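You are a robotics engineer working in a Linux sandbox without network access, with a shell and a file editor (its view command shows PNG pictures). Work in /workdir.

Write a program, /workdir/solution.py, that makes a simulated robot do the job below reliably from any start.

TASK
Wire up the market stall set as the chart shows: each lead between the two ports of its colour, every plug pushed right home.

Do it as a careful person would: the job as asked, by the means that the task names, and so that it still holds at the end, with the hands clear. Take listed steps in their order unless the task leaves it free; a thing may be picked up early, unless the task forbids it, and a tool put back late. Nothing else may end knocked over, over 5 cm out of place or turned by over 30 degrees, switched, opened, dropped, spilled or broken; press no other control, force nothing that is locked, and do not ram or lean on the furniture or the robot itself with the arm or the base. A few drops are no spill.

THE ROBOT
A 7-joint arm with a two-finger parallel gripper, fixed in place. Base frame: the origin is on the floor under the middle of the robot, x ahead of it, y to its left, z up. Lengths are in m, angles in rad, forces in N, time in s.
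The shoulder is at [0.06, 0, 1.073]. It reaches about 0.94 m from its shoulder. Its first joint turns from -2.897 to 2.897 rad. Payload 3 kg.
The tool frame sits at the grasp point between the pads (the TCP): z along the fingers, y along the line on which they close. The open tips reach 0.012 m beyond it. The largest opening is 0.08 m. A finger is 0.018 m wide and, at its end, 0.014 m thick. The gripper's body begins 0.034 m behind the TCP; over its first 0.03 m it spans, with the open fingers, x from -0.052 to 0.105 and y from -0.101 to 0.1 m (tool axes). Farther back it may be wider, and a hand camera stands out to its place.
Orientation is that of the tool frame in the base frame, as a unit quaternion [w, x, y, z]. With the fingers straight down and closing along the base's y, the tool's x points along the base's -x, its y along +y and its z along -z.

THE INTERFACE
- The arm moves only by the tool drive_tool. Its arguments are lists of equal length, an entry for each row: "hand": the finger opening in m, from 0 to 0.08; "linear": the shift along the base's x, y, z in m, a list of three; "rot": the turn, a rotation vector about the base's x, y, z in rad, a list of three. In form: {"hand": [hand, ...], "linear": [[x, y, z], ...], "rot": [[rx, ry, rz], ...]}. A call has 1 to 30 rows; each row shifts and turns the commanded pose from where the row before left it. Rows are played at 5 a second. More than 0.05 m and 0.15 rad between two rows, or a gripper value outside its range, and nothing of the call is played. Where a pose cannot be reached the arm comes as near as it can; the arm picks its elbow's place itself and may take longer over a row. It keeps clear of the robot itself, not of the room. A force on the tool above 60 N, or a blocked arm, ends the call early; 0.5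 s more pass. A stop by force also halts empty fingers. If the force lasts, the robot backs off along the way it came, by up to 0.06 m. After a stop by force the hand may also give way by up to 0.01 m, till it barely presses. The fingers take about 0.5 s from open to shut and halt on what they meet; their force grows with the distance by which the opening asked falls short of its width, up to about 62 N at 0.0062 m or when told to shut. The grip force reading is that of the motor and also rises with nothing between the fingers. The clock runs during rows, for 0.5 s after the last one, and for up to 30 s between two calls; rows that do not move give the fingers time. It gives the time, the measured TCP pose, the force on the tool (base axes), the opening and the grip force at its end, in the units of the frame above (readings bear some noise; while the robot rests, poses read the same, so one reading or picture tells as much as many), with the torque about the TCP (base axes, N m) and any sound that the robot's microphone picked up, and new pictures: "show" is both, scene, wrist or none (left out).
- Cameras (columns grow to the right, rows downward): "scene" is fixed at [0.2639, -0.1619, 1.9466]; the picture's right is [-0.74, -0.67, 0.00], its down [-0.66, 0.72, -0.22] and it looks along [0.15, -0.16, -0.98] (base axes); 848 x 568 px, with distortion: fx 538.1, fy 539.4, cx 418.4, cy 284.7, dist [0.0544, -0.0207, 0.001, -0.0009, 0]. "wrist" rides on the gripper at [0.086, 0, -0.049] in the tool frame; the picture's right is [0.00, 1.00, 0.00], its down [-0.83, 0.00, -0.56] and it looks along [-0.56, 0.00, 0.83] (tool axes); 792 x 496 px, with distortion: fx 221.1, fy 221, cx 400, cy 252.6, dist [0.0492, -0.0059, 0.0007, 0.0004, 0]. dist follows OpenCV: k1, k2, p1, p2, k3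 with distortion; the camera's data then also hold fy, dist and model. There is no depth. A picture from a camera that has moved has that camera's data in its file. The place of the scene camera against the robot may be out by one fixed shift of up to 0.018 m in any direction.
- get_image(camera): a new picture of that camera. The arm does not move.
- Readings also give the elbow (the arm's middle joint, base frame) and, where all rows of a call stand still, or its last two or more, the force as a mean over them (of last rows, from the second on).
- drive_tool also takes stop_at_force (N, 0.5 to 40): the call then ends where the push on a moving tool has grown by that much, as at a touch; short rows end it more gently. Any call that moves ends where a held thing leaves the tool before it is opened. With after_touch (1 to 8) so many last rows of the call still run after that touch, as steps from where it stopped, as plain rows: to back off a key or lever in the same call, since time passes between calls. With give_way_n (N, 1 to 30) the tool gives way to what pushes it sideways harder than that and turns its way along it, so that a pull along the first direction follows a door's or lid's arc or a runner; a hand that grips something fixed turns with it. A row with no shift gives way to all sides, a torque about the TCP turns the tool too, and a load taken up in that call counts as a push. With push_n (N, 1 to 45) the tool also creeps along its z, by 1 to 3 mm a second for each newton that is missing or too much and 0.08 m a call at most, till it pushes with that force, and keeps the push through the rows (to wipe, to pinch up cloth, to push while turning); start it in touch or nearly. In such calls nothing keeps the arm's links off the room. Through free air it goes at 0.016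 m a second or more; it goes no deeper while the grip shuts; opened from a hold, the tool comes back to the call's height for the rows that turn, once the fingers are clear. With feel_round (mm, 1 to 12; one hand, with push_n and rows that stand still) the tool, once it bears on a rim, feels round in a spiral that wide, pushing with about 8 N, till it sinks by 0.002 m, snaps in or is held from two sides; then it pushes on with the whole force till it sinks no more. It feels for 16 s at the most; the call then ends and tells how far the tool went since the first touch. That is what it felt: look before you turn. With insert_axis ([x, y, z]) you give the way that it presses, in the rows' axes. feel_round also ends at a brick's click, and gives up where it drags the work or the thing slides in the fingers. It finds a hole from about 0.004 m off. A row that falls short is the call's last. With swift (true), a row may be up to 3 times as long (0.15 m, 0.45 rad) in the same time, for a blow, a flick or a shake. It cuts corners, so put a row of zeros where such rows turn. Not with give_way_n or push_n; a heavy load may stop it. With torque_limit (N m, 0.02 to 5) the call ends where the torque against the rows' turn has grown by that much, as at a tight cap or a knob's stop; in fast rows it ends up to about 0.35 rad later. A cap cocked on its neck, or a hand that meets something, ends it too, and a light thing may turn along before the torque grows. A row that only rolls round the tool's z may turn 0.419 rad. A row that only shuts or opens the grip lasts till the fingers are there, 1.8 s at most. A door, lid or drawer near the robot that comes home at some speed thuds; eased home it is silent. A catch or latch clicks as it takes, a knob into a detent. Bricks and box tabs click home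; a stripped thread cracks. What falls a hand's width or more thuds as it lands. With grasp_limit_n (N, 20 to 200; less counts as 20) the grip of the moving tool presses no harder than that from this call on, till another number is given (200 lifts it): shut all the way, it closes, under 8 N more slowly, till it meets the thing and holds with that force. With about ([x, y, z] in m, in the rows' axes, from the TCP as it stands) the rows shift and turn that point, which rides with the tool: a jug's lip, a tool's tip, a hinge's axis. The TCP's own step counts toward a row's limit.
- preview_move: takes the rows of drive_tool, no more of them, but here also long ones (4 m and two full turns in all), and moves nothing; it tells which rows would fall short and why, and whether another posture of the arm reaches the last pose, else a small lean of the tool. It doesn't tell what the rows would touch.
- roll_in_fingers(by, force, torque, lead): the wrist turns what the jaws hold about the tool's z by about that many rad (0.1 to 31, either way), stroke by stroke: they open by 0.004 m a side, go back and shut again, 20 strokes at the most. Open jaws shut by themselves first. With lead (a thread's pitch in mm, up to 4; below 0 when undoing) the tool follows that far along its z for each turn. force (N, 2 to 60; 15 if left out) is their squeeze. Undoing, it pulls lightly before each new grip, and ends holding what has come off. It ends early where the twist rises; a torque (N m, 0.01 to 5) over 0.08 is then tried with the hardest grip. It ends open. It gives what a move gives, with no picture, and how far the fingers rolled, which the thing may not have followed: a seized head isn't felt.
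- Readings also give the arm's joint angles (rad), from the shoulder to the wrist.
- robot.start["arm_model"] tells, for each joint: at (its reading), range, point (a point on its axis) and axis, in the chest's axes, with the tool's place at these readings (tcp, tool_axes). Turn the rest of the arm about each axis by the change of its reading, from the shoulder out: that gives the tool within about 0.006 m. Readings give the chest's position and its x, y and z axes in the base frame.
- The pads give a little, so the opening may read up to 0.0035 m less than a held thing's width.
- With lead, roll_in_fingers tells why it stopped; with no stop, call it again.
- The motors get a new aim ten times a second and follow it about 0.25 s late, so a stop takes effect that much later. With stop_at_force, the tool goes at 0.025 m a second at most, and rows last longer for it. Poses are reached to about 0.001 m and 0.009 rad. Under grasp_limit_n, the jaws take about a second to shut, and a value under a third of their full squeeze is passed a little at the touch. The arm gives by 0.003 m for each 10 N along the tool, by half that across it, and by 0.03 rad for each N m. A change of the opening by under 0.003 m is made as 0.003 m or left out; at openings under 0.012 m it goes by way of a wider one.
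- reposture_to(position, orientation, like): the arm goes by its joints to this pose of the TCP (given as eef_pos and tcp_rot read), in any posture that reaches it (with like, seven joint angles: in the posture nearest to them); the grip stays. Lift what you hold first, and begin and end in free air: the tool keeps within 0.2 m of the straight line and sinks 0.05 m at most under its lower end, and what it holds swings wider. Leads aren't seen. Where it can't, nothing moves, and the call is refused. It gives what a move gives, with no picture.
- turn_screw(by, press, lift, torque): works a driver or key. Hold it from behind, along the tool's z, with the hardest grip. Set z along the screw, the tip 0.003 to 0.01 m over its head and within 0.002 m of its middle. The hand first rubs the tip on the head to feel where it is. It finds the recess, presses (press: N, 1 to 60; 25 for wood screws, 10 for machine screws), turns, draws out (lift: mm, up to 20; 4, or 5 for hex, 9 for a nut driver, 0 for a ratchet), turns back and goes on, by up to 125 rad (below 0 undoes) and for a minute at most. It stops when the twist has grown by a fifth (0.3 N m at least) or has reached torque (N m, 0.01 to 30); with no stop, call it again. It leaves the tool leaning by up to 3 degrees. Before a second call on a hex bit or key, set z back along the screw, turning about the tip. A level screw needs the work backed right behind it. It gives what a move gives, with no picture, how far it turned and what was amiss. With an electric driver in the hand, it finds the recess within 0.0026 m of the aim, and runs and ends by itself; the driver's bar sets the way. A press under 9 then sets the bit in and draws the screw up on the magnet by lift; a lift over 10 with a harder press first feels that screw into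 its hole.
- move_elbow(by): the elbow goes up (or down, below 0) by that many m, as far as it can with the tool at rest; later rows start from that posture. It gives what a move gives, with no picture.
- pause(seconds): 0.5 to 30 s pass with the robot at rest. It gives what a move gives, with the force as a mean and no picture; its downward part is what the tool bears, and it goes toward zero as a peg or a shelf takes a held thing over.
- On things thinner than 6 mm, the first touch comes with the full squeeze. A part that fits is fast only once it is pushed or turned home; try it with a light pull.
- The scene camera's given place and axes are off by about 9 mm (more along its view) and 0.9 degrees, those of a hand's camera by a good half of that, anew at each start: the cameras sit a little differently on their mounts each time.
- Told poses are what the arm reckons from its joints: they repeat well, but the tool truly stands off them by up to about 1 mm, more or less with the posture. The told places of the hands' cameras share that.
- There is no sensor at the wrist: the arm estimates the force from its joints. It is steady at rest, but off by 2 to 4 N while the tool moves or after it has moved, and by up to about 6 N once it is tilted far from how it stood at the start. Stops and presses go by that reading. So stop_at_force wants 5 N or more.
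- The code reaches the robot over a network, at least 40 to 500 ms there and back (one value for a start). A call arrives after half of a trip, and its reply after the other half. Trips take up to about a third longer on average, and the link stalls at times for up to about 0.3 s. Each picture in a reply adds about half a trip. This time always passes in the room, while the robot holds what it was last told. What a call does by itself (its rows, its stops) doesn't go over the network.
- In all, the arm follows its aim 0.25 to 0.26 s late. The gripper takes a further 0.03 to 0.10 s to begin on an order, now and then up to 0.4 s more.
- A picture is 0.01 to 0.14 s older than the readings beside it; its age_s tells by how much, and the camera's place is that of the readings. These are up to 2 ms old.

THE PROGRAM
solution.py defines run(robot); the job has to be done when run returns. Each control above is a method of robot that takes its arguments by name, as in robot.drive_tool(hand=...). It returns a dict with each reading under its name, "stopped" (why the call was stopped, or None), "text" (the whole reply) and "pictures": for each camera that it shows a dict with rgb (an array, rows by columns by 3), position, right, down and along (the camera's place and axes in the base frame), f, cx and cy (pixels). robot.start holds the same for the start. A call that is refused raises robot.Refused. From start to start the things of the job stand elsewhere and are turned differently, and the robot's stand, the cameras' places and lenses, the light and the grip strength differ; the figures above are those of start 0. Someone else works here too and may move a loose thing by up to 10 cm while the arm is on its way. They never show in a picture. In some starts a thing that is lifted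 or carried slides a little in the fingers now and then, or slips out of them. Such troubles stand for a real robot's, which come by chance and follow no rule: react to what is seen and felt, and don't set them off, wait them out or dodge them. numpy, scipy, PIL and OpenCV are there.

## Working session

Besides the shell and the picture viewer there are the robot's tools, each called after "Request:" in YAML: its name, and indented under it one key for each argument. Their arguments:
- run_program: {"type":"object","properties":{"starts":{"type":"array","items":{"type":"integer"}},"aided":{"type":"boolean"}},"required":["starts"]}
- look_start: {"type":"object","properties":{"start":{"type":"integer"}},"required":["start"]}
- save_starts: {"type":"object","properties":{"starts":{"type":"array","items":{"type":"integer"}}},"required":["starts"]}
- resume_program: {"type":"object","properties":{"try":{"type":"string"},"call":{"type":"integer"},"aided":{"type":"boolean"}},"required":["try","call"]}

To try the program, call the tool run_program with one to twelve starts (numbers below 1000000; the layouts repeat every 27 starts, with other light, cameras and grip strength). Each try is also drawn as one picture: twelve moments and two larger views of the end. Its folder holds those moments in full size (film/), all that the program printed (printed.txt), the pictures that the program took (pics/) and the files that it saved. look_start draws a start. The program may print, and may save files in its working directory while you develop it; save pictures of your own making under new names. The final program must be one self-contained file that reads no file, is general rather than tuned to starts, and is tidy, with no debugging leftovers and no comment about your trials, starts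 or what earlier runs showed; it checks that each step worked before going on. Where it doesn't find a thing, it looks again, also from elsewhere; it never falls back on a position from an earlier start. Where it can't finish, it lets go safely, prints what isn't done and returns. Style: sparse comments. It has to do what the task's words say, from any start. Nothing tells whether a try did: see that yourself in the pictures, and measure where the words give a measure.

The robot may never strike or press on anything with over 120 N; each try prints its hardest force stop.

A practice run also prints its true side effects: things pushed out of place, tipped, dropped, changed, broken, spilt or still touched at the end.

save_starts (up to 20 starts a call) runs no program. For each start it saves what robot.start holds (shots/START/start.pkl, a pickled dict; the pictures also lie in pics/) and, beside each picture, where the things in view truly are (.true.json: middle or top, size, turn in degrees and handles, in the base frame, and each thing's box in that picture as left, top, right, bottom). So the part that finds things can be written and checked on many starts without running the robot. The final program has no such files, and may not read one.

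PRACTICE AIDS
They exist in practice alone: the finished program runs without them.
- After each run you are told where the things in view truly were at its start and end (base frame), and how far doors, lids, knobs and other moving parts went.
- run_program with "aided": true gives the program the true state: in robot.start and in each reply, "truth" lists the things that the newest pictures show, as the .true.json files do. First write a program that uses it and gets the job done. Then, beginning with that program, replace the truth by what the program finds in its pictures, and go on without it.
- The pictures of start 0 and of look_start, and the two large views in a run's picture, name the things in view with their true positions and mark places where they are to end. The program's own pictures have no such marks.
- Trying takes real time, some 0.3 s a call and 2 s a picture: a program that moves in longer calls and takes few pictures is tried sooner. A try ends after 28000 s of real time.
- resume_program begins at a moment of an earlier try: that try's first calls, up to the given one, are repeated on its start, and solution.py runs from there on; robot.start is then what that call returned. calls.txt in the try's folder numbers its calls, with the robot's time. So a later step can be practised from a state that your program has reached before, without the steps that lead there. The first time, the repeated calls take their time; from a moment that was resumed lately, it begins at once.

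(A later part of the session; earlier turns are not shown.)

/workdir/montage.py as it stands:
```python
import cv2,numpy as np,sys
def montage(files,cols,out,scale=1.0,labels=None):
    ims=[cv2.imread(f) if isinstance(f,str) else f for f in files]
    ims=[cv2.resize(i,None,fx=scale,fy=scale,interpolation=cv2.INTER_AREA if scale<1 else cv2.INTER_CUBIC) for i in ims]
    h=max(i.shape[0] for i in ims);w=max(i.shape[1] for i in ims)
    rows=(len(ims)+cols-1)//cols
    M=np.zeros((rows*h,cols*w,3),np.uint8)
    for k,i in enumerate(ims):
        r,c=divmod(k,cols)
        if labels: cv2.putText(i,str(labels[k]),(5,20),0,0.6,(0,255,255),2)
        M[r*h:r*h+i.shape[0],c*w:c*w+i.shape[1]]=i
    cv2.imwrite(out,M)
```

View /workdir/viz/a.png

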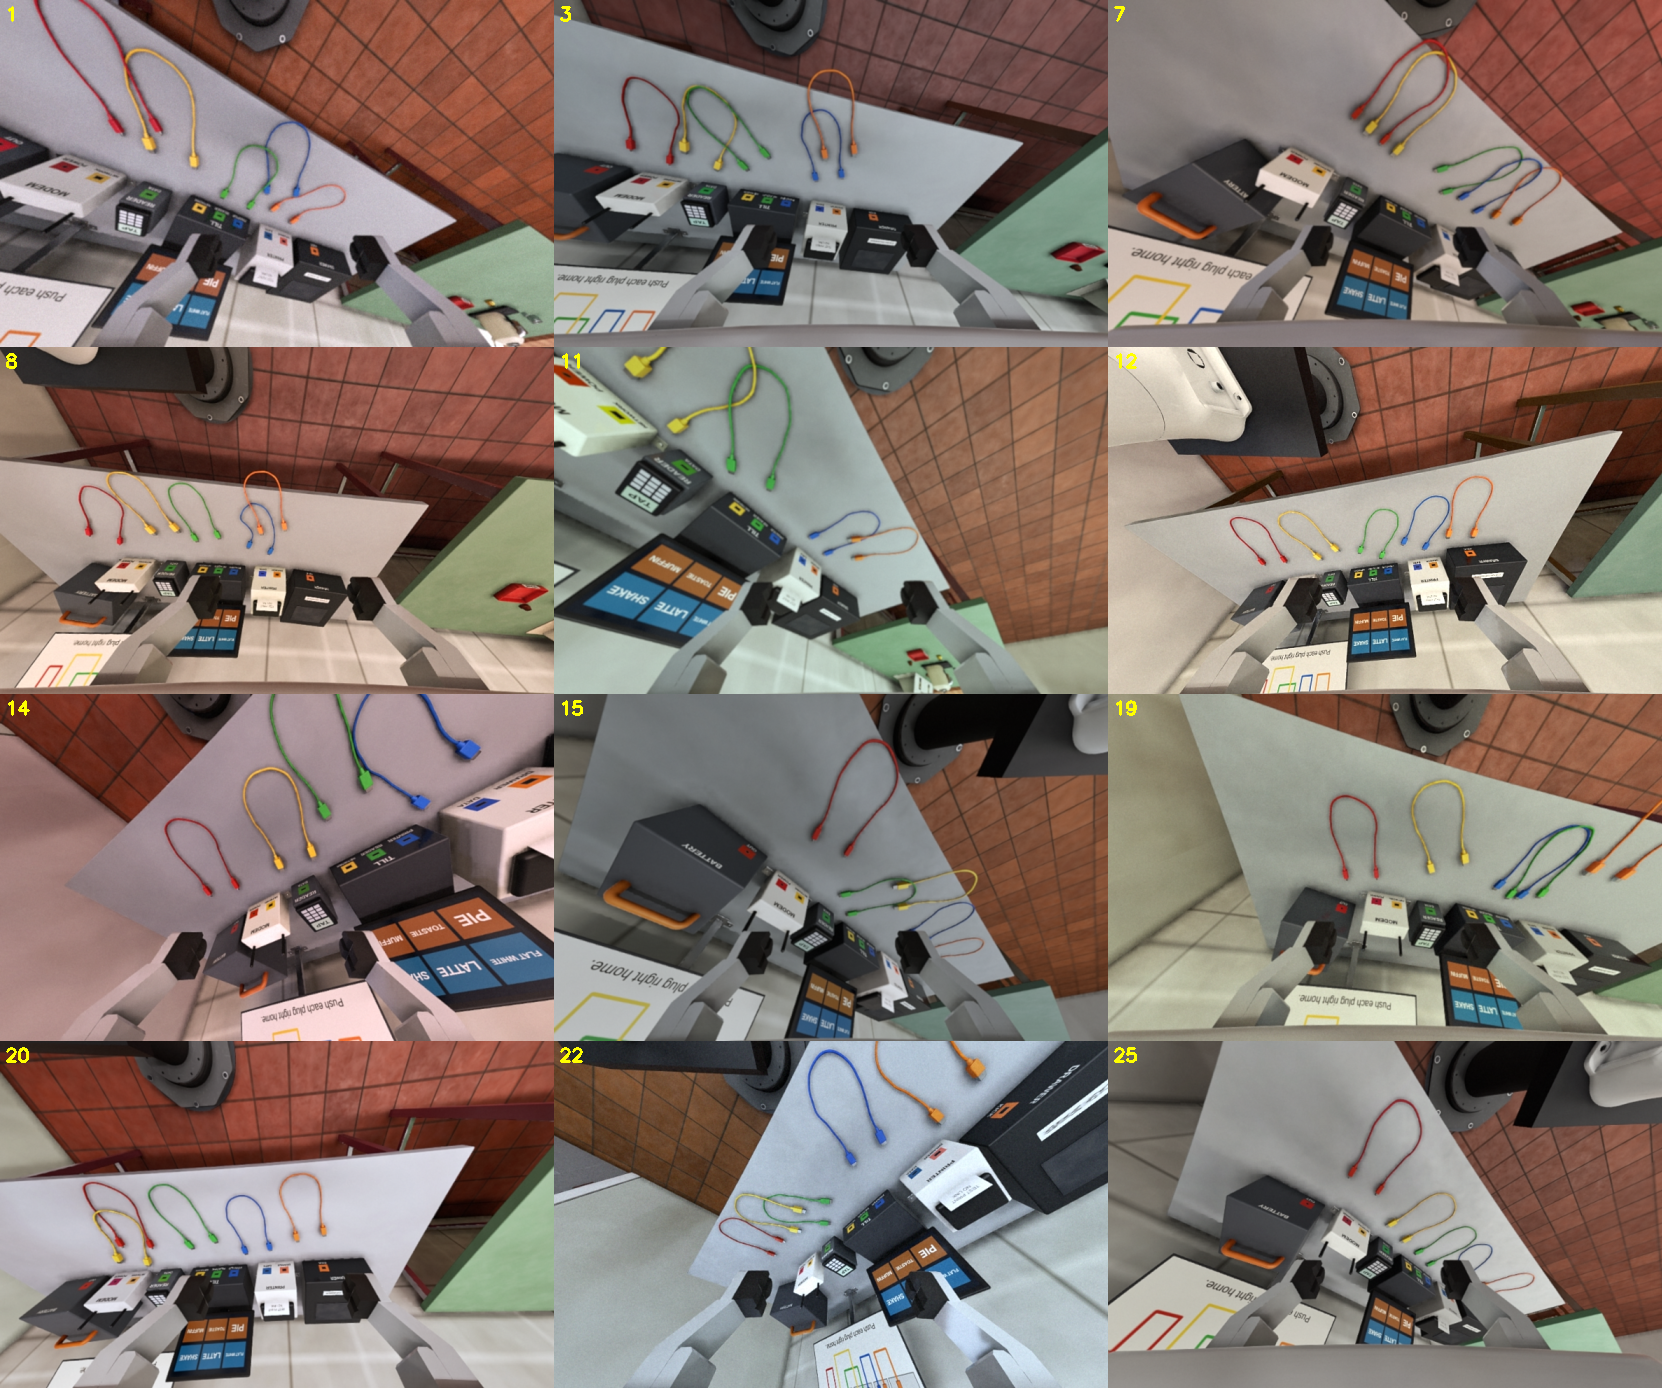

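```bash
cd /workdir; mkdir -p src; cat > src/10_core.py <<'E'
"""Wires up the stall: each lead goes between the two ports of its colour."""
import itertools

import cv2
import numpy as np
from scipy import ndimage
from scipy.optimize import least_squares
from scipy.spatial.transform import Rotation

UP = np.array([0.0, 0.0, 1.0])
HUES = {"red": (-30, 12), "orange": (12, 35), "yellow": (35, 72), "green": (85, 165), "blue": (195, 250)}


# ---------------------------------------------------------------- geometry

def heading(yaw):
    return np.array([np.cos(yaw), np.sin(yaw), 0.0])


def bearing(v):
    return float(np.arctan2(v[1], v[0]))


def wrap(angle, period=2 * np.pi):
    return (angle + period / 2) % period - period / 2


def turn(rotvec):
    return cv2.Rodrigues(np.asarray(rotvec, float))[0]


def frame(yaw, pitch=0.0, roll=0.0):
    """Columns: ahead, left, up. Positive pitch dips the nose."""
    return turn([0, 0, yaw]) @ turn([0, pitch, 0]) @ turn([roll, 0, 0])


def tool_axes(yaw, tilt, roll=0.0):
    """Fingers down, leaning ahead by tilt, with the camera behind them."""
    return frame(yaw, 0.0, roll) @ turn([0, np.pi - tilt, 0])


def sample(image, uv):
    uv = np.asarray(uv, np.float32)
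    flat = uv.reshape(-1, 2)
    padded = np.zeros((-(-max(len(flat), 1) // 256) * 256, 2), np.float32)
    padded[:len(flat)] = flat
    out = cv2.remap(image, padded.reshape(-1, 256, 2), None, cv2.INTER_LINEAR)
    return out.reshape((-1,) + image.shape[2:])[:len(flat)].reshape(uv.shape[:-1] + image.shape[2:])


def disc(radius):
    return cv2.getStructuringElement(cv2.MORPH_ELLIPSE, (2 * radius + 1, 2 * radius + 1))


# ---------------------------------------------------------------- camera

class Lens:
    """What is learnt about the wrist camera: its error on the mount and its colour cast."""

    def __init__(self):
        self.error = np.zeros(6)
        self.white = None


class View:
    def __init__(self, picture, lens):
        self.lens = lens
        self.rgb = np.asarray(picture["rgb"], np.uint8)
        self.told_place = np.array(picture["position"], float)
        axes = np.column_stack([picture["right"], picture["down"], picture["along"]])
        self.told_axes = Rotation.from_matrix(axes).as_matrix()
        self.focal = np.array([picture["f"], picture.get("fy", picture["f"])], float)
        self.middle = np.array([picture["cx"], picture["cy"]], float)
        self.dist = np.array(picture.get("dist", np.zeros(5)), float)
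        self._hsv = None

    @property
    def place(self):
        return self.told_place + self.told_axes @ self.lens.error[:3]

    @property
    def axes(self):
        return self.told_axes @ turn(self.lens.error[3:])

    def distort(self, n):
        k1, k2, p1, p2, k3 = self.dist
        x, y = n[..., 0], n[..., 1]
        r2 = np.minimum(x * x + y * y, 6.0)
        gain = 1 + r2 * (k1 + r2 * (k2 + r2 * k3))
        return np.stack([x * gain + 2 * p1 * x * y + p2 * (r2 + 2 * x * x),
                         y * gain + p1 * (r2 + 2 * y * y) + 2 * p2 * x * y], -1)

    def to_pixels(self, n):
        return self.distort(n) * self.focal + self.middle

    def to_plane(self, uv):
        target = (np.asarray(uv, float) - self.middle) / self.focal
        n = target.copy()
        for _ in range(10):
            n += 0.9 * (target - self.distort(n))
        return n

    def project(self, points):
        c = (points - self.place) @ self.axes
        return self.to_pixels(np.clip(c[..., :2] / np.maximum(c[..., 2:], 1e-4), -9, 9))

    def rays(self, uv):
        n = self.to_plane(uv)
        return np.concatenate([n, np.ones_like(n[..., :1])], -1) @ self.axes.T

    def on_level(self, uv, z):
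        d = self.rays(uv)
        return self.place + d * (z - self.place[2]) / np.minimum(d[..., 2:], -1e-3)

    def shows(self, uv, margin=2):
        size = np.array(self.rgb.shape[1::-1])
        return np.all((uv > margin) & (uv < size - 1 - margin), -1)

    @property
    def hsv(self):
        if self._hsv is None:
            rgb = cv2.GaussianBlur(self.rgb.astype(np.float32), (0, 0), 0.6)
            white = grey_of(self.rgb) if self.lens.white is None else self.lens.white
            hsv = cv2.cvtColor(rgb * np.float32(white.mean() / white / 255), cv2.COLOR_RGB2HSV)
            hsv[..., 0] = (hsv[..., 0] + 60) % 360 - 60
            self._hsv = hsv
        return self._hsv

    def mask(self, hues, saturation=0.38):
        h, s, v = np.moveaxis(self.hsv, -1, 0)
        return ((h >= hues[0]) & (h < hues[1]) & (s > saturation) & (s * v > 0.1)).astype(np.uint8)


def grey_of(rgb):
    """The commonest pale tint in a picture, which is that of the table."""
    px = rgb[::4, ::4].reshape(-1, 3).astype(float)
    px = px[(px.min(1) > 0.7 * px.max(1)) & (px.min(1) > 70) & (px.max(1) < 250)]
    if len(px) < 100:
        return np.ones(3)
    tint = px / px.mean(1, keepdims=True)
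    grey = np.median(tint, 0)
    for _ in range(4):
        gap = np.linalg.norm(tint - grey, axis=1)
        grey = tint[gap <= np.percentile(gap, 40)].mean(0)
    return grey


E
cat > src/20_ports.py <<'E'
# ---------------------------------------------------------------- ports

PATCH = 0.028
SQUARE = np.array([[0, 1, 1], [0, -1, 1], [0, -1, -1], [0, 1, -1]]) / 2.0
PORT_HUES = {"warm": (-35, 35), "yellow": (35, 75), "green": (85, 170), "blue": (190, 255)}


def edge_points(view, uv, normal, reach):
    """Moves points along their outward normals onto the colour edge; also gives the colours either side."""
    steps = np.arange(-reach, reach + 0.01, 0.25)
    profile = sample(view.rgb.astype(np.float32), uv[:, None] + steps[:, None] * normal[:, None])
    inner, outer = profile[:, :3].mean(1), profile[:, -3:].mean(1)
    contrast = inner - outer
    share = np.einsum("nkc,nc->nk", profile - outer[:, None], contrast) / ((contrast ** 2).sum(1)[:, None] + 1)
    offset = np.clip((share - 0.25) * 2, 0, 1).sum(1) * 0.25 - reach - 0.125
    return uv + offset[:, None] * normal, inner, outer


def sharpen_quad(view, quad):
    for _ in range(2):
        lines = []
        sides = np.linalg.norm(quad - np.roll(quad, -1, 0), axis=1)
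        if sides.min() < 5:
            return None
        for a, b, length in zip(quad, np.roll(quad, -1, 0), sides):
            normal = np.array([b[1] - a[1], a[0] - b[0]]) / length
            normal *= np.sign(normal @ (a - quad.mean(0)))
            uv = a + np.linspace(0.15, 0.85, max(6, int(length * 0.7)))[:, None] * (b - a)
            reach = 2.0 if sides.min() < 16 else 3.0
            found = edge_points(view, uv, np.tile(normal, (len(uv), 1)), reach)[0]
            n = view.to_plane(found)
            across = np.linalg.svd(n - n.mean(0), full_matrices=False)[2][1]
            if np.std(n @ across) * view.focal[0] > 0.35:
                return None
            lines.append([*across, -across @ n.mean(0)])
        corners = np.cross(np.roll(lines, 1, 0), lines)
        if np.abs(corners[:, 2]).min() < 0.2:
            return None
        quad = view.to_pixels(corners[:, :2] / corners[:, 2:])
    return quad


def patch_corners(pose):
    return pose[:3] + PATCH * SQUARE @ frame(pose[3]).T


def find_patches(view):
    """Upright coloured squares with a dark hole in the middle."""
    found = []
    for kind, hues in PORT_HUES.items():
        contours = cv2.findContours(view.mask(hues), cv2.RETR_EXTERNAL, cv2.CHAIN_APPROX_SIMPLE)[0]
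        for contour in contours:
            hull = cv2.convexHull(contour)
            area = cv2.contourArea(hull)
            if not 70 < area < 12000 or cv2.contourArea(contour) < 0.75 * area or len(hull) < 4:
                continue
            quad = cv2.approxPolyN(hull.astype(np.float32), 4).reshape(4, 2).astype(float)
            quad = sharpen_quad(view, quad) if view.shows(quad, 4).all() else None
            if quad is None:
                continue
            rays = view.rays(quad)
            rays /= np.linalg.norm(rays, axis=1, keepdims=True)
            yaw = bearing(rays.mean(0))
            local = rays @ frame(yaw)
            by_side = np.argsort(local[:, 1] / local[:, 0])
            right, left = (sorted(pair, key=lambda i: local[i, 2]) for pair in (by_side[:2], by_side[2:]))
            quad = quad[[left[1], right[1], right[0], left[0]]]
            guess = view.place + rays.mean(0) * PATCH * 1.3 / np.linalg.norm(rays[0] - rays[2])
            fit = least_squares(lambda x: (view.project(patch_corners(x)) - quad).ravel(), [*guess, yaw],
                                x_scale=[0.01, 0.01, 0.01, 0.3], max_nfev=30)
            value = view.hsv[..., 2].copy()
            hole = sample(value, view.project(fit.x[:3]))
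            rim = view.project(fit.x[:3] + 0.72 * (patch_corners(fit.x) - fit.x[:3]))
            if np.abs(fit.fun).max() < 0.5 + 0.03 * np.sqrt(area) and hole < 0.8 * np.median(sample(value, rim)):
                hue = float(np.median(sample(view.hsv[..., 0].copy(), rim)))
                found.append({"kind": kind, "hue": hue, "quad": quad, "pose": fit.x, "view": view,
                              "range": np.linalg.norm(fit.x[:3] - view.place)})
    return found


E
cat > src/30_leads.py <<'E'
# ---------------------------------------------------------------- leads

def lead_pixels(view):
    """Coloured pixels with bare table round them."""
    s, v = view.hsv[..., 1], view.hsv[..., 2]
    bare = cv2.blur(((s < 0.2) & (v > 0.3)).astype(np.float32), (25, 25)) > 0.55
    return {colour: view.mask(hues, 0.33) & bare for colour, hues in HUES.items()}


def locate_leads(first, second):
    """The level on which two views of the leads agree, and the leads' points on it."""
    seen, again = lead_pixels(first), lead_pixels(second)
    best = (None, np.zeros((0, 3)))
    for z in np.arange(first.place[2] - 0.65, first.place[2] - 0.15, 0.004):
        points = []
        for colour in HUES:
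            p = first.on_level(np.argwhere(seen[colour])[::2, ::-1], z)
            agree = sample(again[colour].astype(np.float32), second.project(p)) > 0.5
            points.append(p[agree & (np.linalg.norm(p[:, :2], axis=1) < 1.0)])
        points = np.concatenate(points)
        if len(points) > len(best[1]):
            best = (z, points)
    return best[0], np.unique(np.round(best[1] / 0.01), axis=0) * 0.01


E
cat > src/40_arm.py <<'E'
# ---------------------------------------------------------------- arm

class Arm:
    def __init__(self, robot):
        self.robot = robot
        self.lens = Lens()
        self.note(robot.start)
        self.aim, self.aim_axes = self.place, self.axes
        self.hand = min(0.08, self.width)
        model = robot.start["arm_model"]
        self.shoulder = np.add(robot.start["chest position"], model["point"][0])

    def note(self, reply):
        self.reply = reply
        self.place = np.array(reply["eef_pos"], float)
        w, x, y, z = reply["tcp_rot"]
        self.axes = Rotation.from_quat([x, y, z, w]).as_matrix()
        self.width = reply["gripper_width"]
        self.force = np.array(reply.get("mean force", reply["wrist_force"]), float)
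        picture = (reply.get("pictures") or {}).get("wrist")
        self.view = View(picture, self.lens) if picture else None
        LOG.append(reply)  #DBG

    def rows_to(self, waypoints, step):
        place, axes, rows = self.aim, self.aim_axes, []
        for goal, goal_axes in waypoints:
            shift = goal - place
            spin = Rotation.from_matrix(goal_axes @ axes.T).as_rotvec()
            count = int(max(np.linalg.norm(shift) / step, np.linalg.norm(spin) / 0.14)) + 1
            rows += [np.r_[shift, spin] / count] * count
            place, axes = goal, goal_axes
        return rows

    def follow(self, waypoints, hand=None, step=0.04, rest=0, look=False, **options):
        """Drives through the waypoints; False if the robot stopped short."""
        if hand is not None:
            self.hand = hand
        rows = self.rows_to(waypoints, step) + [np.zeros(6)] * max(rest, 2 * look)
        while rows:
            part, rows = np.array(rows[:30]), rows[30:]
            show = {"show": "wrist"} if look and not rows else {}
            self.note(self.robot.drive_tool(hand=[self.hand] * len(part), linear=part[:, :3].tolist(),
                                            rot=part[:, 3:].tolist(), **show, **options))
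            dbg_move(self, waypoints, options)  #DBG
            if self.reply["stopped"] or "push_n" in options:
                self.aim, self.aim_axes = self.place, self.axes
                return not self.reply["stopped"]
        self.aim, self.aim_axes = waypoints[-1]
        return True

    def go(self, place=None, axes=None, **options):
        return self.follow([(self.aim if place is None else place, self.aim_axes if axes is None else axes)], **options)

    def look(self, place=None, axes=None, **options):
        self.go(place, axes, look=True, **options)
        if self.view is None:
            self.go(look=True)
        return self.view


E
cat > src/90_dbg.py <<'E'
LOG = []  #DBG
def dbg_move(a, wp, options):  #DBG
    r = a.reply  #DBG
    print("   #%d t=%.1f" % (len(LOG) - 1, r["time"]), np.round(a.place, 4), "err", np.round((a.place - wp[-1][0]) * 1e3, 1), "F", a.force, "w", a.width, r["grip_force"], "P" if a.view else "", r["stopped"] or "", {k: v for k, v in r.items() if k not in LOG[0] and k not in ("mean force", "truth") and "joints allow" not in k} or "")  #DBG
def dbg_save():  #DBG
    import pickle  #DBG
    out = []  #DBG
    for r in LOG:  #DBG
        r = dict(r)  #DBG
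        r["pictures"] = {c: dict(p, rgb=cv2.imencode(".png", p["rgb"])[1]) for c, p in (r.get("pictures") or {}).items()}  #DBG
        out.append(r)  #DBG
    for i in range(0, len(out), 50):  #DBG
        pickle.dump(out[i:i + 50], open("log%02d.pkl" % (i // 50), "wb"))  #DBG
E
cat > exp1.py <<'E'
def run(robot):
    np.set_printoptions(suppress=True, linewidth=200)
    try: go(robot)
    finally: dbg_save()
def go(robot):
    a = Arm(robot)
    first = a.view
    out = bearing(a.place - a.shoulder)
    second = a.look(a.place - 0.1 * np.sign(out) * heading(out + np.pi / 2), tool_axes(0.5 * out, -0.2))
    z, pts = locate_leads(first, second)
    def row(pts):
        c = pts.mean(0); n = np.linalg.svd((pts - c)[:, :2], full_matrices=False)[2][1]
        return c, bearing(n * np.sign(n @ c[:2]))
    c, yaw = row(pts); print(z, len(pts), c, np.degrees(yaw))
    F = frame(yaw)
    v = [a.look(c + F @ [0.05, s, 0.3], tool_axes(yaw, 0)) for s in (-0.06, 0.06)]
    z, pts = locate_leads(*v); c, yaw = row(pts); print(z, len(pts), c, np.degrees(yaw))
    F = frame(yaw)
    v = [a.look(c + F @ [0.06, s, 0.17], tool_axes(yaw, 0.4)) for s in (0.3, 0.1, -0.1, -0.3)]
    P = sorted((p for w in v for p in find_patches(w) if abs(p['pose'][2] - z - 0.04) < 0.04), key=lambda p: p['range'])
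    ports = []
    for p in P:
        if not any(q['kind'] == p['kind'] and np.linalg.norm(q['pose'][:3] - p['pose'][:3]) < 0.05 for q in ports): ports.append(p)
    ports.sort(key=lambda p: p['pose'][:3] @ F[:, 1])
    for p in ports: print(p['kind'], p['hue'], p['pose'], p['range'])
    c, yaw = row(np.array([p['pose'][:3] for p in ports])); F = frame(yaw)
    print(robot.preview_move(hand=[0.08], linear=[[1, 0, 0]], rot=[[0, 0, 0]]))
    print(robot.preview_move(hand=[0.08], linear=[[0, 0, 0.01]], rot=[[0, 0, 0]]))
    for i, p in enumerate(ports):
        q = p['pose'][:3]; q = q - F[:, 0] * max(0, (q - c) @ F[:, 0])
        for dy, tilt, h in ([(0.45, 0.3, 0.08), (-0.45, 0.7, 0.04)] if i % 2 else [(-0.45, 0.3, 0.08), (0.45, 0.7, 0.04)]):
            a.look(q - 0.1 * heading(yaw + dy) + h * UP, tool_axes(yaw + dy, tilt))
        a.look(q - 0.06 * heading(yaw) + 0.012 * UP, tool_axes(yaw, 0.52))
E
cat src/[1-4]0*.py src/90_dbg.py exp1.py > solution.py
cat > lib.py <<'E'
import glob,pickle,sys
exec(''.join(open(f).read() for f in sorted(glob.glob('/workdir/src/*.py'))))
from montage import montage
np.set_printoptions(suppress=True, linewidth=200, precision=4)
def load(d):
    L=[]
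    for f in sorted(glob.glob(d+'/log[0-9]*.pkl')): L+=pickle.load(open(f,'rb'))
    for r in L:
        for c,p in r['pictures'].items(): p['rgb']=cv2.imdecode(p['rgb'],1)
    return L
E
cat > t1.py <<'E'
from lib import *
import time
L=pickle.load(open('runs/004_start23/log.pkl','rb'));lens=Lens()
for d in L[4:]:
    t=time.time();v=View(d['pictures']['wrist'],lens)
    P=find_patches(v);print('--',time.time()-t)
    for p in P: print(p['kind'],round(p['hue']),p['pose'],round(p['range'],3))
E
python3 t1.py
```

```text
-- 0.08164739608764648
-- 0.06655406951904297
-- 0.018950939178466797
-- 0.048296213150024414
blue 216 [ 0.7789  0.2506  0.7647 -0.438 ] 0.31
-- 0.08252978324890137
green 115 [ 0.7377  0.0795  0.7647 -0.4136] 0.296
blue 216 [ 0.7715  0.2573  0.7675 -0.2192] 0.233
-- 0.07894420623779297
warm 17 [ 0.7986  0.326   0.7644 -0.1015] 0.312
yellow 42 [ 0.7176  0.0285  0.7669 -0.3583] 0.216
green 116 [ 0.7286  0.0879  0.768  -0.2589] 0.199
-- 0.07240676879882812
warm 17 [ 0.8014  0.339   0.7645 -0.1506] 0.427
blue 217 [ 0.7862  0.2757  0.7644 -0.1465] 0.369
-- 0.07616138458251953
yellow 45 [ 0.7233  0.0352  0.7655 -0.1348] 0.256
green 116 [ 0.7411  0.1004  0.7645 -0.1425] 0.315
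```

```bash
cd /workdir; cat > t2.py <<'E'
from lib import *
L=pickle.load(open('runs/004_start23/log.pkl','rb'));lens=Lens()
s=open('src/20_ports.py').read()
s=s.replace("> 0.35:\n","> 0.35:\n                print('std',quad.mean(0),np.std(n @ across) * view.focal[0])\n").replace("            if np.abs(fit.fun)","            print(kind,quad.mean(0),fit.fun.round(1),hole,np.median(sample(value, rim)))\n            if np.abs(fit.fun)")
exec(s)
for d in L[9:]:
    v=View(d['pictures']['wrist'],lens)
    P=find_patches(v);print('--')
E
python3 t2.py
```

```text
std [258.1476 437.2804] 0.5459130065008404
warm [311.7042 436.072 ] [-17.1   9.9  12.   12.7  17.7 -13.2 -13.5 -11.8] 0.5517493 0.28368783
warm [378.4445 434.8268] [-12.9   9.4  12.7   9.8  13.3 -11.1 -13.5 -10. ] 0.638968 0.40761364
std [706.1822 333.0239] 1.1627316384839932
warm [565.2038 326.021 ] [-0.2 -0.3  0.2  0.8  0.2  0.5 -0.3 -1. ] 0.103294075 0.7915864
yellow [243.1502 301.4773] [-1.2  1.4  0.5  0.5  1.4 -1.7 -0.8 -0.4] 0.052839864 0.7096564
green [325.1479 306.6814] [-1.3  1.3  1.   1.   1.3 -1.3 -1.  -1.3] 0.037274245 0.4542666
std [395.5    311.7024] 1.4122289935787595
--
std [515.3321 437.7848] 0.6190126934914087
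std [456.9958 436.9521] 0.3984082558181482
warm [391.0223 436.4894] [-15.4  11.6  15.7  11.8  16.1 -13.5 -16.6 -12.3] 0.6712424 0.42586535
warm [729.7925 329.9619] [ 0.1 -0.5  0.1  0.6  0.1  0.6 -0.3 -0.7] 0.2357434 0.85301906
yellow [437.5277 300.6335] [-0.8  0.3  1.1  1.5  0.7 -0.3 -1.1 -1.7] 0.08900274 0.8296679
std [506.6108 307.1773] 1.0063376656396568
green [269.1859 286.4033] [-1.6  1.6  0.8  1.   1.7 -2.1 -1.  -0.8] 0.05535691 0.41074297
blue [678.9827 324.7784] [ 0.  -0.3  0.1  0.5  0.2  0.5 -0.3 -0.7] 0.17491381 0.6230452
std [569.743 313.561] 1.3010803431142022
--
warm [652.4462 443.7582] [ -1.1   6.8  13.    4.4   2.1  -6.8 -13.8  -5.4] 0.6410972 0.3918363
warm [519.5809 439.9753] [-3.6  3.5  6.5  3.5  1.9 -4.4 -4.7 -3.1] 0.62553227 0.48851895
warm [194.0451 262.987 ] [-1.9  2.2  0.5  0.4  2.1 -2.6 -0.8 -0.2] 0.055300735 0.33714968
yellow [620.1266 304.8232] [-0.2 -0.5  0.4  1.   0.2  0.6 -0.4 -1.2] 0.08680705 0.78147036
yellow [313.9594 273.7122] [-1.7  1.7  1.1  1.4  1.8 -1.9 -1.3 -1.6] 0.028667267 0.4631636
green [684.3314 311.7497] [-0.1 -0.5  0.2  0.8  0.2  0.6 -0.3 -1. ] 0.15965438 0.5660982
std [473.7364 289.2988] 0.8290295622957137
std [742.9184 318.0448] 0.6524267238272802
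--
```

```bash
cd /workdir; python3 - <<'E'
s=open('src/20_ports.py').read()
s=s.replace("PATCH = 0.028","PATCH = np.array([0.0, 0.028, 0.032])").replace("pose[:3] + PATCH * SQUARE @","pose[:3] + (PATCH * SQUARE) @").replace("PATCH * 1.3","PATCH[1] * 1.4")
open('src/20_ports.py','w').write(s)
E
python3 t1.py; cat src/[1-4]0*.py src/90_dbg.py exp1.py > solution.py
```

```text
-- 0.07668137550354004
-- 0.06677722930908203
-- 0.020498037338256836
-- 0.04835367202758789
-- 0.08962512016296387
-- 0.08219432830810547
-- 0.08176803588867188
warm 17 [ 0.8365  0.3865  0.7552 -0.064 ] 0.487
blue 217 [ 0.8187  0.3138  0.7552 -0.0464] 0.42
-- 0.092193603515625
```

Request:
run_program:
  starts: [23,0,14]
  aided: true

```text
start 23: the program crashed; ended at 17 s after 7 calls; force stops 0; side effects: none; picture: runs/005_start23/film.png
truly, at the start (base frame, m): orange lead middle [0.484, 0.441, 0.734]; orange plug middle [0.611, 0.454, 0.74], turned -104.0 degrees; orange plug middle [0.59, 0.37, 0.74], turned -104.0 degrees; blue lead middle [0.531, 0.223, 0.735]; blue plug middle [0.649, 0.267, 0.737], turned -90.0 degrees; blue plug middle [0.65, 0.181, 0.737], turned -90.0 degrees; green lead middle [0.503, 0.058, 0.735]; green plug middle [0.596, 0.132, 0.737], turned -74.0 degrees; green plug middle [0.637, 0.053, 0.737], turned -79.0 degrees; yellow lead middle [0.49, 0.021, 0.737]; yellow plug middle [0.611, -0.02, 0.74], turned -128.0 degrees; yellow plug middle [0.557, -0.087, 0.74], turned -127.0 degrees; red lead middle [0.39, -0.216, 0.735]; red plug middle [0.493, -0.143, 0.738], turned -75.0 degrees; red plug middle [0.515, -0.226, 0.738], turned -75.0 degrees; battery pack middle [0.674, -0.416, 0.816], turned -111.0 degrees
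truly, at the end (base frame, m): orange lead middle [0.484, 0.441, 0.734]; orange plug middle [0.611, 0.454, 0.74], turned -104.0 degrees; orange plug middle [0.59, 0.37, 0.74], turned -104.0 degrees; blue lead middle [0.531, 0.223, 0.735]; blue plug middle [0.649, 0.267, 0.737], turned -90.0 degrees; blue plug middle [0.65, 0.181, 0.737], turned -90.0 degrees; green lead middle [0.503, 0.058, 0.735]; green plug middle [0.596, 0.132, 0.737], turned -74.0 degrees; green plug middle [0.637, 0.053, 0.737], turned -79.0 degrees; yellow lead middle [0.49, 0.021, 0.737]; yellow plug middle [0.611, -0.02, 0.74], turned -128.0 degrees; yellow plug middle [0.557, -0.087, 0.74], turned -127.0 degrees; red lead middle [0.39, -0.216, 0.735]; red plug middle [0.493, -0.143, 0.738], turned -75.0 degrees; red plug middle [0.515, -0.226, 0.738], turned -75.0 degrees; battery pack middle [0.674, -0.416, 0.816], turned -111.0 degrees
   #1 t=1.6 [ 0.501  -0.0991  1.0314] err [-0.   0.5 -0.3] F [ 0.41 -0.42 -0.02] w 0.0799 0.1 P  
0.7342000000000003 359 [0.53869081 0.05167131 0.73      ] -18.857916700239635
   #2 t=4.4 [ 0.5668 -0.0212  1.0296] err [ 0.2  0.1 -0.4] F [-0.21  0.85 -0.61] w 0.0799 0.0 P  
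   #3 t=6.5 [0.6054 0.0924 1.0296] err [-0.   0.1 -0.4] F [1.   0.93 0.65] w 0.0799 0.0 P  
0.7284000000000003 292 [0.54691781 0.03195205 0.73      ] -19.283087764588135
   #4 t=10.1 [0.7022 0.2958 0.899 ] err [-0.4  0.5 -1. ] F [ 0.88  0.69 -0.75] w 0.0799 0.1 P  
   #5 t=12.3 [0.6368 0.1063 0.8998] err [ 0.2 -0.2 -0.2] F [ 0.83  0.85 -0.89] w 0.0799 0.1 P  
   #6 t=14.8 [ 0.5707 -0.0824  0.8995] err [ 0.2 -0.1 -0.5] F [ 0.32  0.81 -0.51] w 0.0799 0.1 P  
   #7 t=17.0 [ 0.5049 -0.2716  0.8989] err [ 0.4 -0.6 -1.1] F [ 1.16 -0.47 -1.08] w 0.0799 0.1 P  
solution.py:337: RuntimeWarning: Mean of empty slice.
  c = pts.mean(0); n = np.linalg.svd((pts - c)[:, :2], full_matrices=False)[2][1]
  ret = ret.dtype.type(ret / rcount)
Traceback (most recent call last):
  File "solution.py", line 328, in run
    try: go(robot)
         ~~^^^^^^^
  File "solution.py", line 351, in go
    c, yaw = row(np.array([p['pose'][:3] for p in ports])); F = frame(yaw)
             ~~~^^^^^^^^^^^^^^^^^^^^^^^^^^^^^^^^^^^^^^^^^^
  File "solution.py", line 337, in row
    c = pts.mean(0); n = np.linalg.svd((pts - c)[:, :2], full_matrices=False)[2][1]
                                       ~~~~~~~~~^^^^^^^
IndexError: too many indices for array: array is 1-dimensional, but 2 were indexed

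start 0: the program crashed; ended at 17 s after 7 calls; force stops 0; side effects: none; picture: runs/005_start0/film.png
truly, at the start (base frame, m): orange lead middle [0.667, 0.025, 0.748]; orange plug middle [0.783, -0.006, 0.751], turned -123.0 degrees; orange plug middle [0.746, -0.082, 0.752], turned -129.0 degrees; blue lead middle [0.637, -0.022, 0.746]; blue plug middle [0.708, -0.128, 0.749], turned -168.0 degrees; blue plug middle [0.623, -0.145, 0.749], turned -162.0 degrees; green lead middle [0.433, -0.211, 0.746]; green plug middle [0.559, -0.202, 0.749], turned -106.0 degrees; green plug middle [0.536, -0.285, 0.749], turned -106.0 degrees; yellow lead middle [0.277, -0.36, 0.746]; yellow plug middle [0.404, -0.348, 0.751], turned -104.0 degrees; yellow plug middle [0.382, -0.432, 0.751], turned -104.0 degrees; red lead middle [0.189, -0.217, 0.744]; red plug middle [0.307, -0.262, 0.75], turned -131.0 degrees; red plug middle [0.251, -0.327, 0.75], turned -130.0 degrees
truly, at the end (base frame, m): orange lead middle [0.667, 0.025, 0.748]; orange plug middle [0.783, -0.006, 0.751], turned -123.0 degrees; orange plug middle [0.746, -0.082, 0.752], turned -129.0 degrees; blue lead middle [0.637, -0.022, 0.746]; blue plug middle [0.708, -0.128, 0.749], turned -168.0 degrees; blue plug middle [0.623, -0.145, 0.749], turned -162.0 degrees; green lead middle [0.433, -0.211, 0.746]; green plug middle [0.559, -0.202, 0.749], turned -106.0 degrees; green plug middle [0.536, -0.285, 0.749], turned -106.0 degrees; yellow lead middle [0.277, -0.36, 0.746]; yellow plug middle [0.404, -0.348, 0.751], turned -104.0 degrees; yellow plug middle [0.382, -0.432, 0.751], turned -104.0 degrees; red lead middle [0.189, -0.217, 0.744]; battery pack middle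 [0.335, -0.74, 0.827], turned -150.0 degrees; stall till middle [0.665, -0.372, 0.873], turned -139.0 degrees
   #1 t=1.6 [ 0.4565 -0.0187  1.1485] err [-0.2  0.1  0.3] F [-1.5  -0.38  0.29] w 0.0801 0.1 P  
0.7671000000000002 215 [ 0.52502326 -0.20506977  0.77      ] -57.19857099396093
   #2 t=5.2 [ 0.5015 -0.2797  1.0699] err [-0.2 -0.1 -0.1] F [-1.05  0.64  0.7 ] w 0.0801 0.0 P  
   #3 t=7.1 [ 0.602  -0.214   1.0698] err [-0.5  0.6 -0.2] F [-1.07  0.07  1.27] w 0.0801 0.0 P  
0.7567000000000003 269 [ 0.47743494 -0.21914498  0.76      ] -52.52642613001686
   #4 t=10.5 [ 0.7519 -0.0842  0.9301] err [-0.1  0.   0.1] F [-0.87  0.6   1.89] w 0.0801 0.1 P  
   #5 t=12.7 [ 0.593  -0.2053  0.9299] err [-0.3  0.6 -0.1] F [-1.66  0.52  1.43] w 0.0801 0.0 P  
   #6 t=15.0 [ 0.4342 -0.3275  0.93  ] err [-0.4  0.1  0. ] F [-1.68  0.18  1.32] w 0.0801 0.2 P  
   #7 t=17.1 [ 0.2761 -0.4491  0.93  ] err [0.3 0.2 0. ] F [-1.85  0.09  1.81] w 0.0801 0.1 P  
solution.py:337: RuntimeWarning: Mean of empty slice.
  c = pts.mean(0); n = np.linalg.svd((pts - c)[:, :2], full_matrices=False)[2][1]
  ret = ret.dtype.type(ret / rcount)
Traceback (most recent call last):
  File "solution.py", line 328, in run
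    try: go(robot)
         ~~^^^^^^^
  File "solution.py", line 351, in go
    c, yaw = row(np.array([p['pose'][:3] for p in ports])); F = frame(yaw)
             ~~~^^^^^^^^^^^^^^^^^^^^^^^^^^^^^^^^^^^^^^^^^^
  File "solution.py", line 337, in row
    c = pts.mean(0); n = np.linalg.svd((pts - c)[:, :2], full_matrices=False)[2][1]
                                       ~~~~~~~~~^^^^^^^
IndexError: too many indices for array: array is 1-dimensional, but 2 were indexed

start 14: the program crashed; ended at 19 s after 7 calls; force stops 0; side effects: none; picture: runs/005_start14/film.png
truly, at the start (base frame, m): orange lead middle [0.101, 0.742, 0.748]; orange plug middle [0.187, 0.836, 0.752], turned -62.0 degrees; orange plug middle [0.227, 0.76, 0.752], turned -62.0 degrees; blue lead middle [0.291, 0.537, 0.747]; blue plug middle [0.308, 0.659, 0.75], turned -23.0 degrees; blue plug middle [0.387, 0.624, 0.75], turned -23.0 degrees; green lead middle [0.281, 0.398, 0.747]; green plug middle [0.347, 0.505, 0.75], turned -52.0 degrees; green plug middle [0.4, 0.437, 0.75], turned -52.0 degrees; yellow lead middle [0.4, 0.335, 0.748]; yellow plug middle [0.493, 0.422, 0.752], turned -67.0 degrees; yellow plug middle [0.527, 0.343, 0.752], turned -67.0 degrees; red lead middle [0.493, 0.145, 0.748]; red plug middle [0.594, 0.221, 0.751], turned -73.0 degrees; red plug middle [0.619, 0.138, 0.751], turned -73.0 degrees; stall till middle [0.56, 0.606, 0.874], turned -56.0 degrees
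truly, at the end (base frame, m): orange lead middle [0.101, 0.742, 0.748]; orange plug middle [0.187, 0.836, 0.752], turned -62.0 degrees; orange plug middle [0.227, 0.76, 0.752], turned -62.0 degrees; blue lead middle [0.291, 0.537, 0.747]; blue plug middle [0.308, 0.659, 0.75], turned -23.0 degrees; blue plug middle [0.387, 0.624, 0.75], turned -23.0 degrees; green lead middle [0.281, 0.398, 0.747]; green plug middle [0.347, 0.505, 0.75], turned -52.0 degrees; green plug middle [0.4, 0.437, 0.75], turned -52.0 degrees; yellow lead middle [0.4, 0.335, 0.748]; yellow plug middle [0.493, 0.422, 0.752], turned -67.0 degrees; yellow plug middle [0.527, 0.343, 0.752], turned -67.0 degrees; red lead middle [0.493, 0.145, 0.748]; red plug middle [0.594, 0.221, 0.751], turned -73.0 degrees; red plug middle [0.619, 0.138, 0.751], turned -73.0 degrees; battery pack middle [0.845, 0.243, 0.829], turned -46.0 degrees
   #1 t=1.9 [0.476  0.2688 1.0488] err [-0.1  0.2  0.5] F [ 0.22 -0.85  2.3 ] w 0.0799 0.1 P  
0.7513000000000002 265 [0.42656604 0.34701887 0.75      ] 29.919248193094788
   #2 t=4.8 [0.4997 0.3201 1.0505] err [-0.1  0.1  0.5] F [-0.08 -1.13  1.1 ] w 0.0799 0.0 P  
   #3 t=6.9 [0.4397 0.424  1.05  ] err [-0.3  0.   0. ] F [ 0.49 -1.14  0.75] w 0.0799 0.0 P  
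0.7537000000000001 280 [0.41735714 0.37435714 0.75      ] 26.89225317819154
   #4 t=10.9 [0.3345 0.6687 0.9204] err [-0.7 -0.4  0.4] F [-0.27 -0.21  0.54] w 0.0799 0.1 P  
   #5 t=13.3 [0.4255 0.49   0.9205] err [-0.1 -0.7  0.5] F [-1.11  0.76  0.79] w 0.0799 0.1 P  
   #6 t=15.9 [0.5166 0.3122 0.9204] err [ 0.5 -0.1  0.4] F [ 0.38 -1.05  0.21] w 0.0799 0.1 P  
   #7 t=18.3 [0.6061 0.1333 0.9205] err [-0.5 -0.6  0.5] F [-0.25 -0.15 -0.14] w 0.0799 0.1 P  
solution.py:337: RuntimeWarning: Mean of empty slice.
  c = pts.mean(0); n = np.linalg.svd((pts - c)[:, :2], full_matrices=False)[2][1]
  ret = ret.dtype.type(ret / rcount)
Traceback (most recent call last):
  File "solution.py", line 328, in run
    try: go(robot)
         ~~^^^^^^^
  File "solution.py", line 351, in go
    c, yaw = row(np.array([p['pose'][:3] for p in ports])); F = frame(yaw)
             ~~~^^^^^^^^^^^^^^^^^^^^^^^^^^^^^^^^^^^^^^^^^^
  File "solution.py", line 337, in row
    c = pts.mean(0); n = np.linalg.svd((pts - c)[:, :2], full_matrices=False)[2][1]
                                       ~~~~~~~~~^^^^^^^
IndexError: too many indices for array: array is 1-dimensional, but 2 were indexed
```

```bash
cd /workdir; sed -i 's/0.028, 0.032\]/0.030, 0.026]/' src/20_ports.py; cat > t1.py <<'E'
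from lib import *
for r in ('005_start23','005_start0','005_start14'):
    L=load('runs/'+r);lens=Lens();print(r)
    for d in L[4:]:
        v=View(d['pictures']['wrist'],lens)
        print(' | '.join('%s %.3f %.3f %.3f %.2f'%(p['kind'][0]+str(round(p['hue'])),*p['pose']) for p in find_patches(v)))
E
python3 t1.py
```

```text
005_start23
w16 0.784 0.314 0.767 -0.24 | y45 0.715 0.031 0.769 -0.23 | b215 0.772 0.255 0.766 -0.25
w19 0.652 -0.255 0.765 -0.23 | w17 0.783 0.314 0.768 -0.23 | y55 0.666 -0.197 0.764 -0.24 | b216 0.771 0.257 0.767 -0.23
w14 0.654 -0.254 0.764 -0.24 | y55 0.665 -0.193 0.767 -0.22 | y46 0.713 0.026 0.770 -0.22
w15 0.653 -0.250 0.766 -0.22 | y56 0.667 -0.191 0.766 -0.21
005_start0
w4 0.776 -0.143 0.793 -0.86 | b209 0.731 -0.184 0.792 -0.85
w32 0.382 -0.488 0.793 -0.87 | w5 0.777 -0.144 0.791 -0.86 | b208 0.734 -0.184 0.790 -0.85
w-21 0.339 -0.528 0.791 -0.86 | w31 0.384 -0.485 0.793 -0.86 | y48 0.553 -0.337 0.793 -0.84 | b209 0.736 -0.183 0.789 -0.86
w-21 0.341 -0.527 0.791 -0.86 | w32 0.386 -0.487 0.791 -0.83
005_start14
w27 0.352 0.744 0.789 0.59 | y44 0.514 0.500 0.792 0.59 | b225 0.387 0.695 0.788 0.61
w12 0.681 0.260 0.789 0.59 | w27 0.352 0.746 0.787 0.59 | y47 0.646 0.310 0.789 0.58 | b225 0.386 0.696 0.787 0.60
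w9 0.680 0.262 0.788 0.60
w9 0.679 0.266 0.787 0.62 | y48 0.645 0.316 0.787 0.61
```

```bash
cd /workdir; cat > t2.py <<'E'
from lib import *
ims=[]
for r in ('005_start23','005_start0','005_start14'):
    L=load('runs/'+r);lens=Lens()
    v=View(L[6]['pictures']['wrist'],lens)
    m=sum(v.mask(h) for h in PORT_HUES.values())
    ims+= [v.rgb[190:330,100:720,::-1].copy(), (v.rgb*m[...,None])[220:320,100:720,::-1].copy()]
cv2.imwrite('viz/a.png',cv2.resize(np.vstack(ims),None,fx=2.4,fy=2.4,interpolation=cv2.INTER_NEAREST))
E
python3 t2.py
```

```text
(no output)
```

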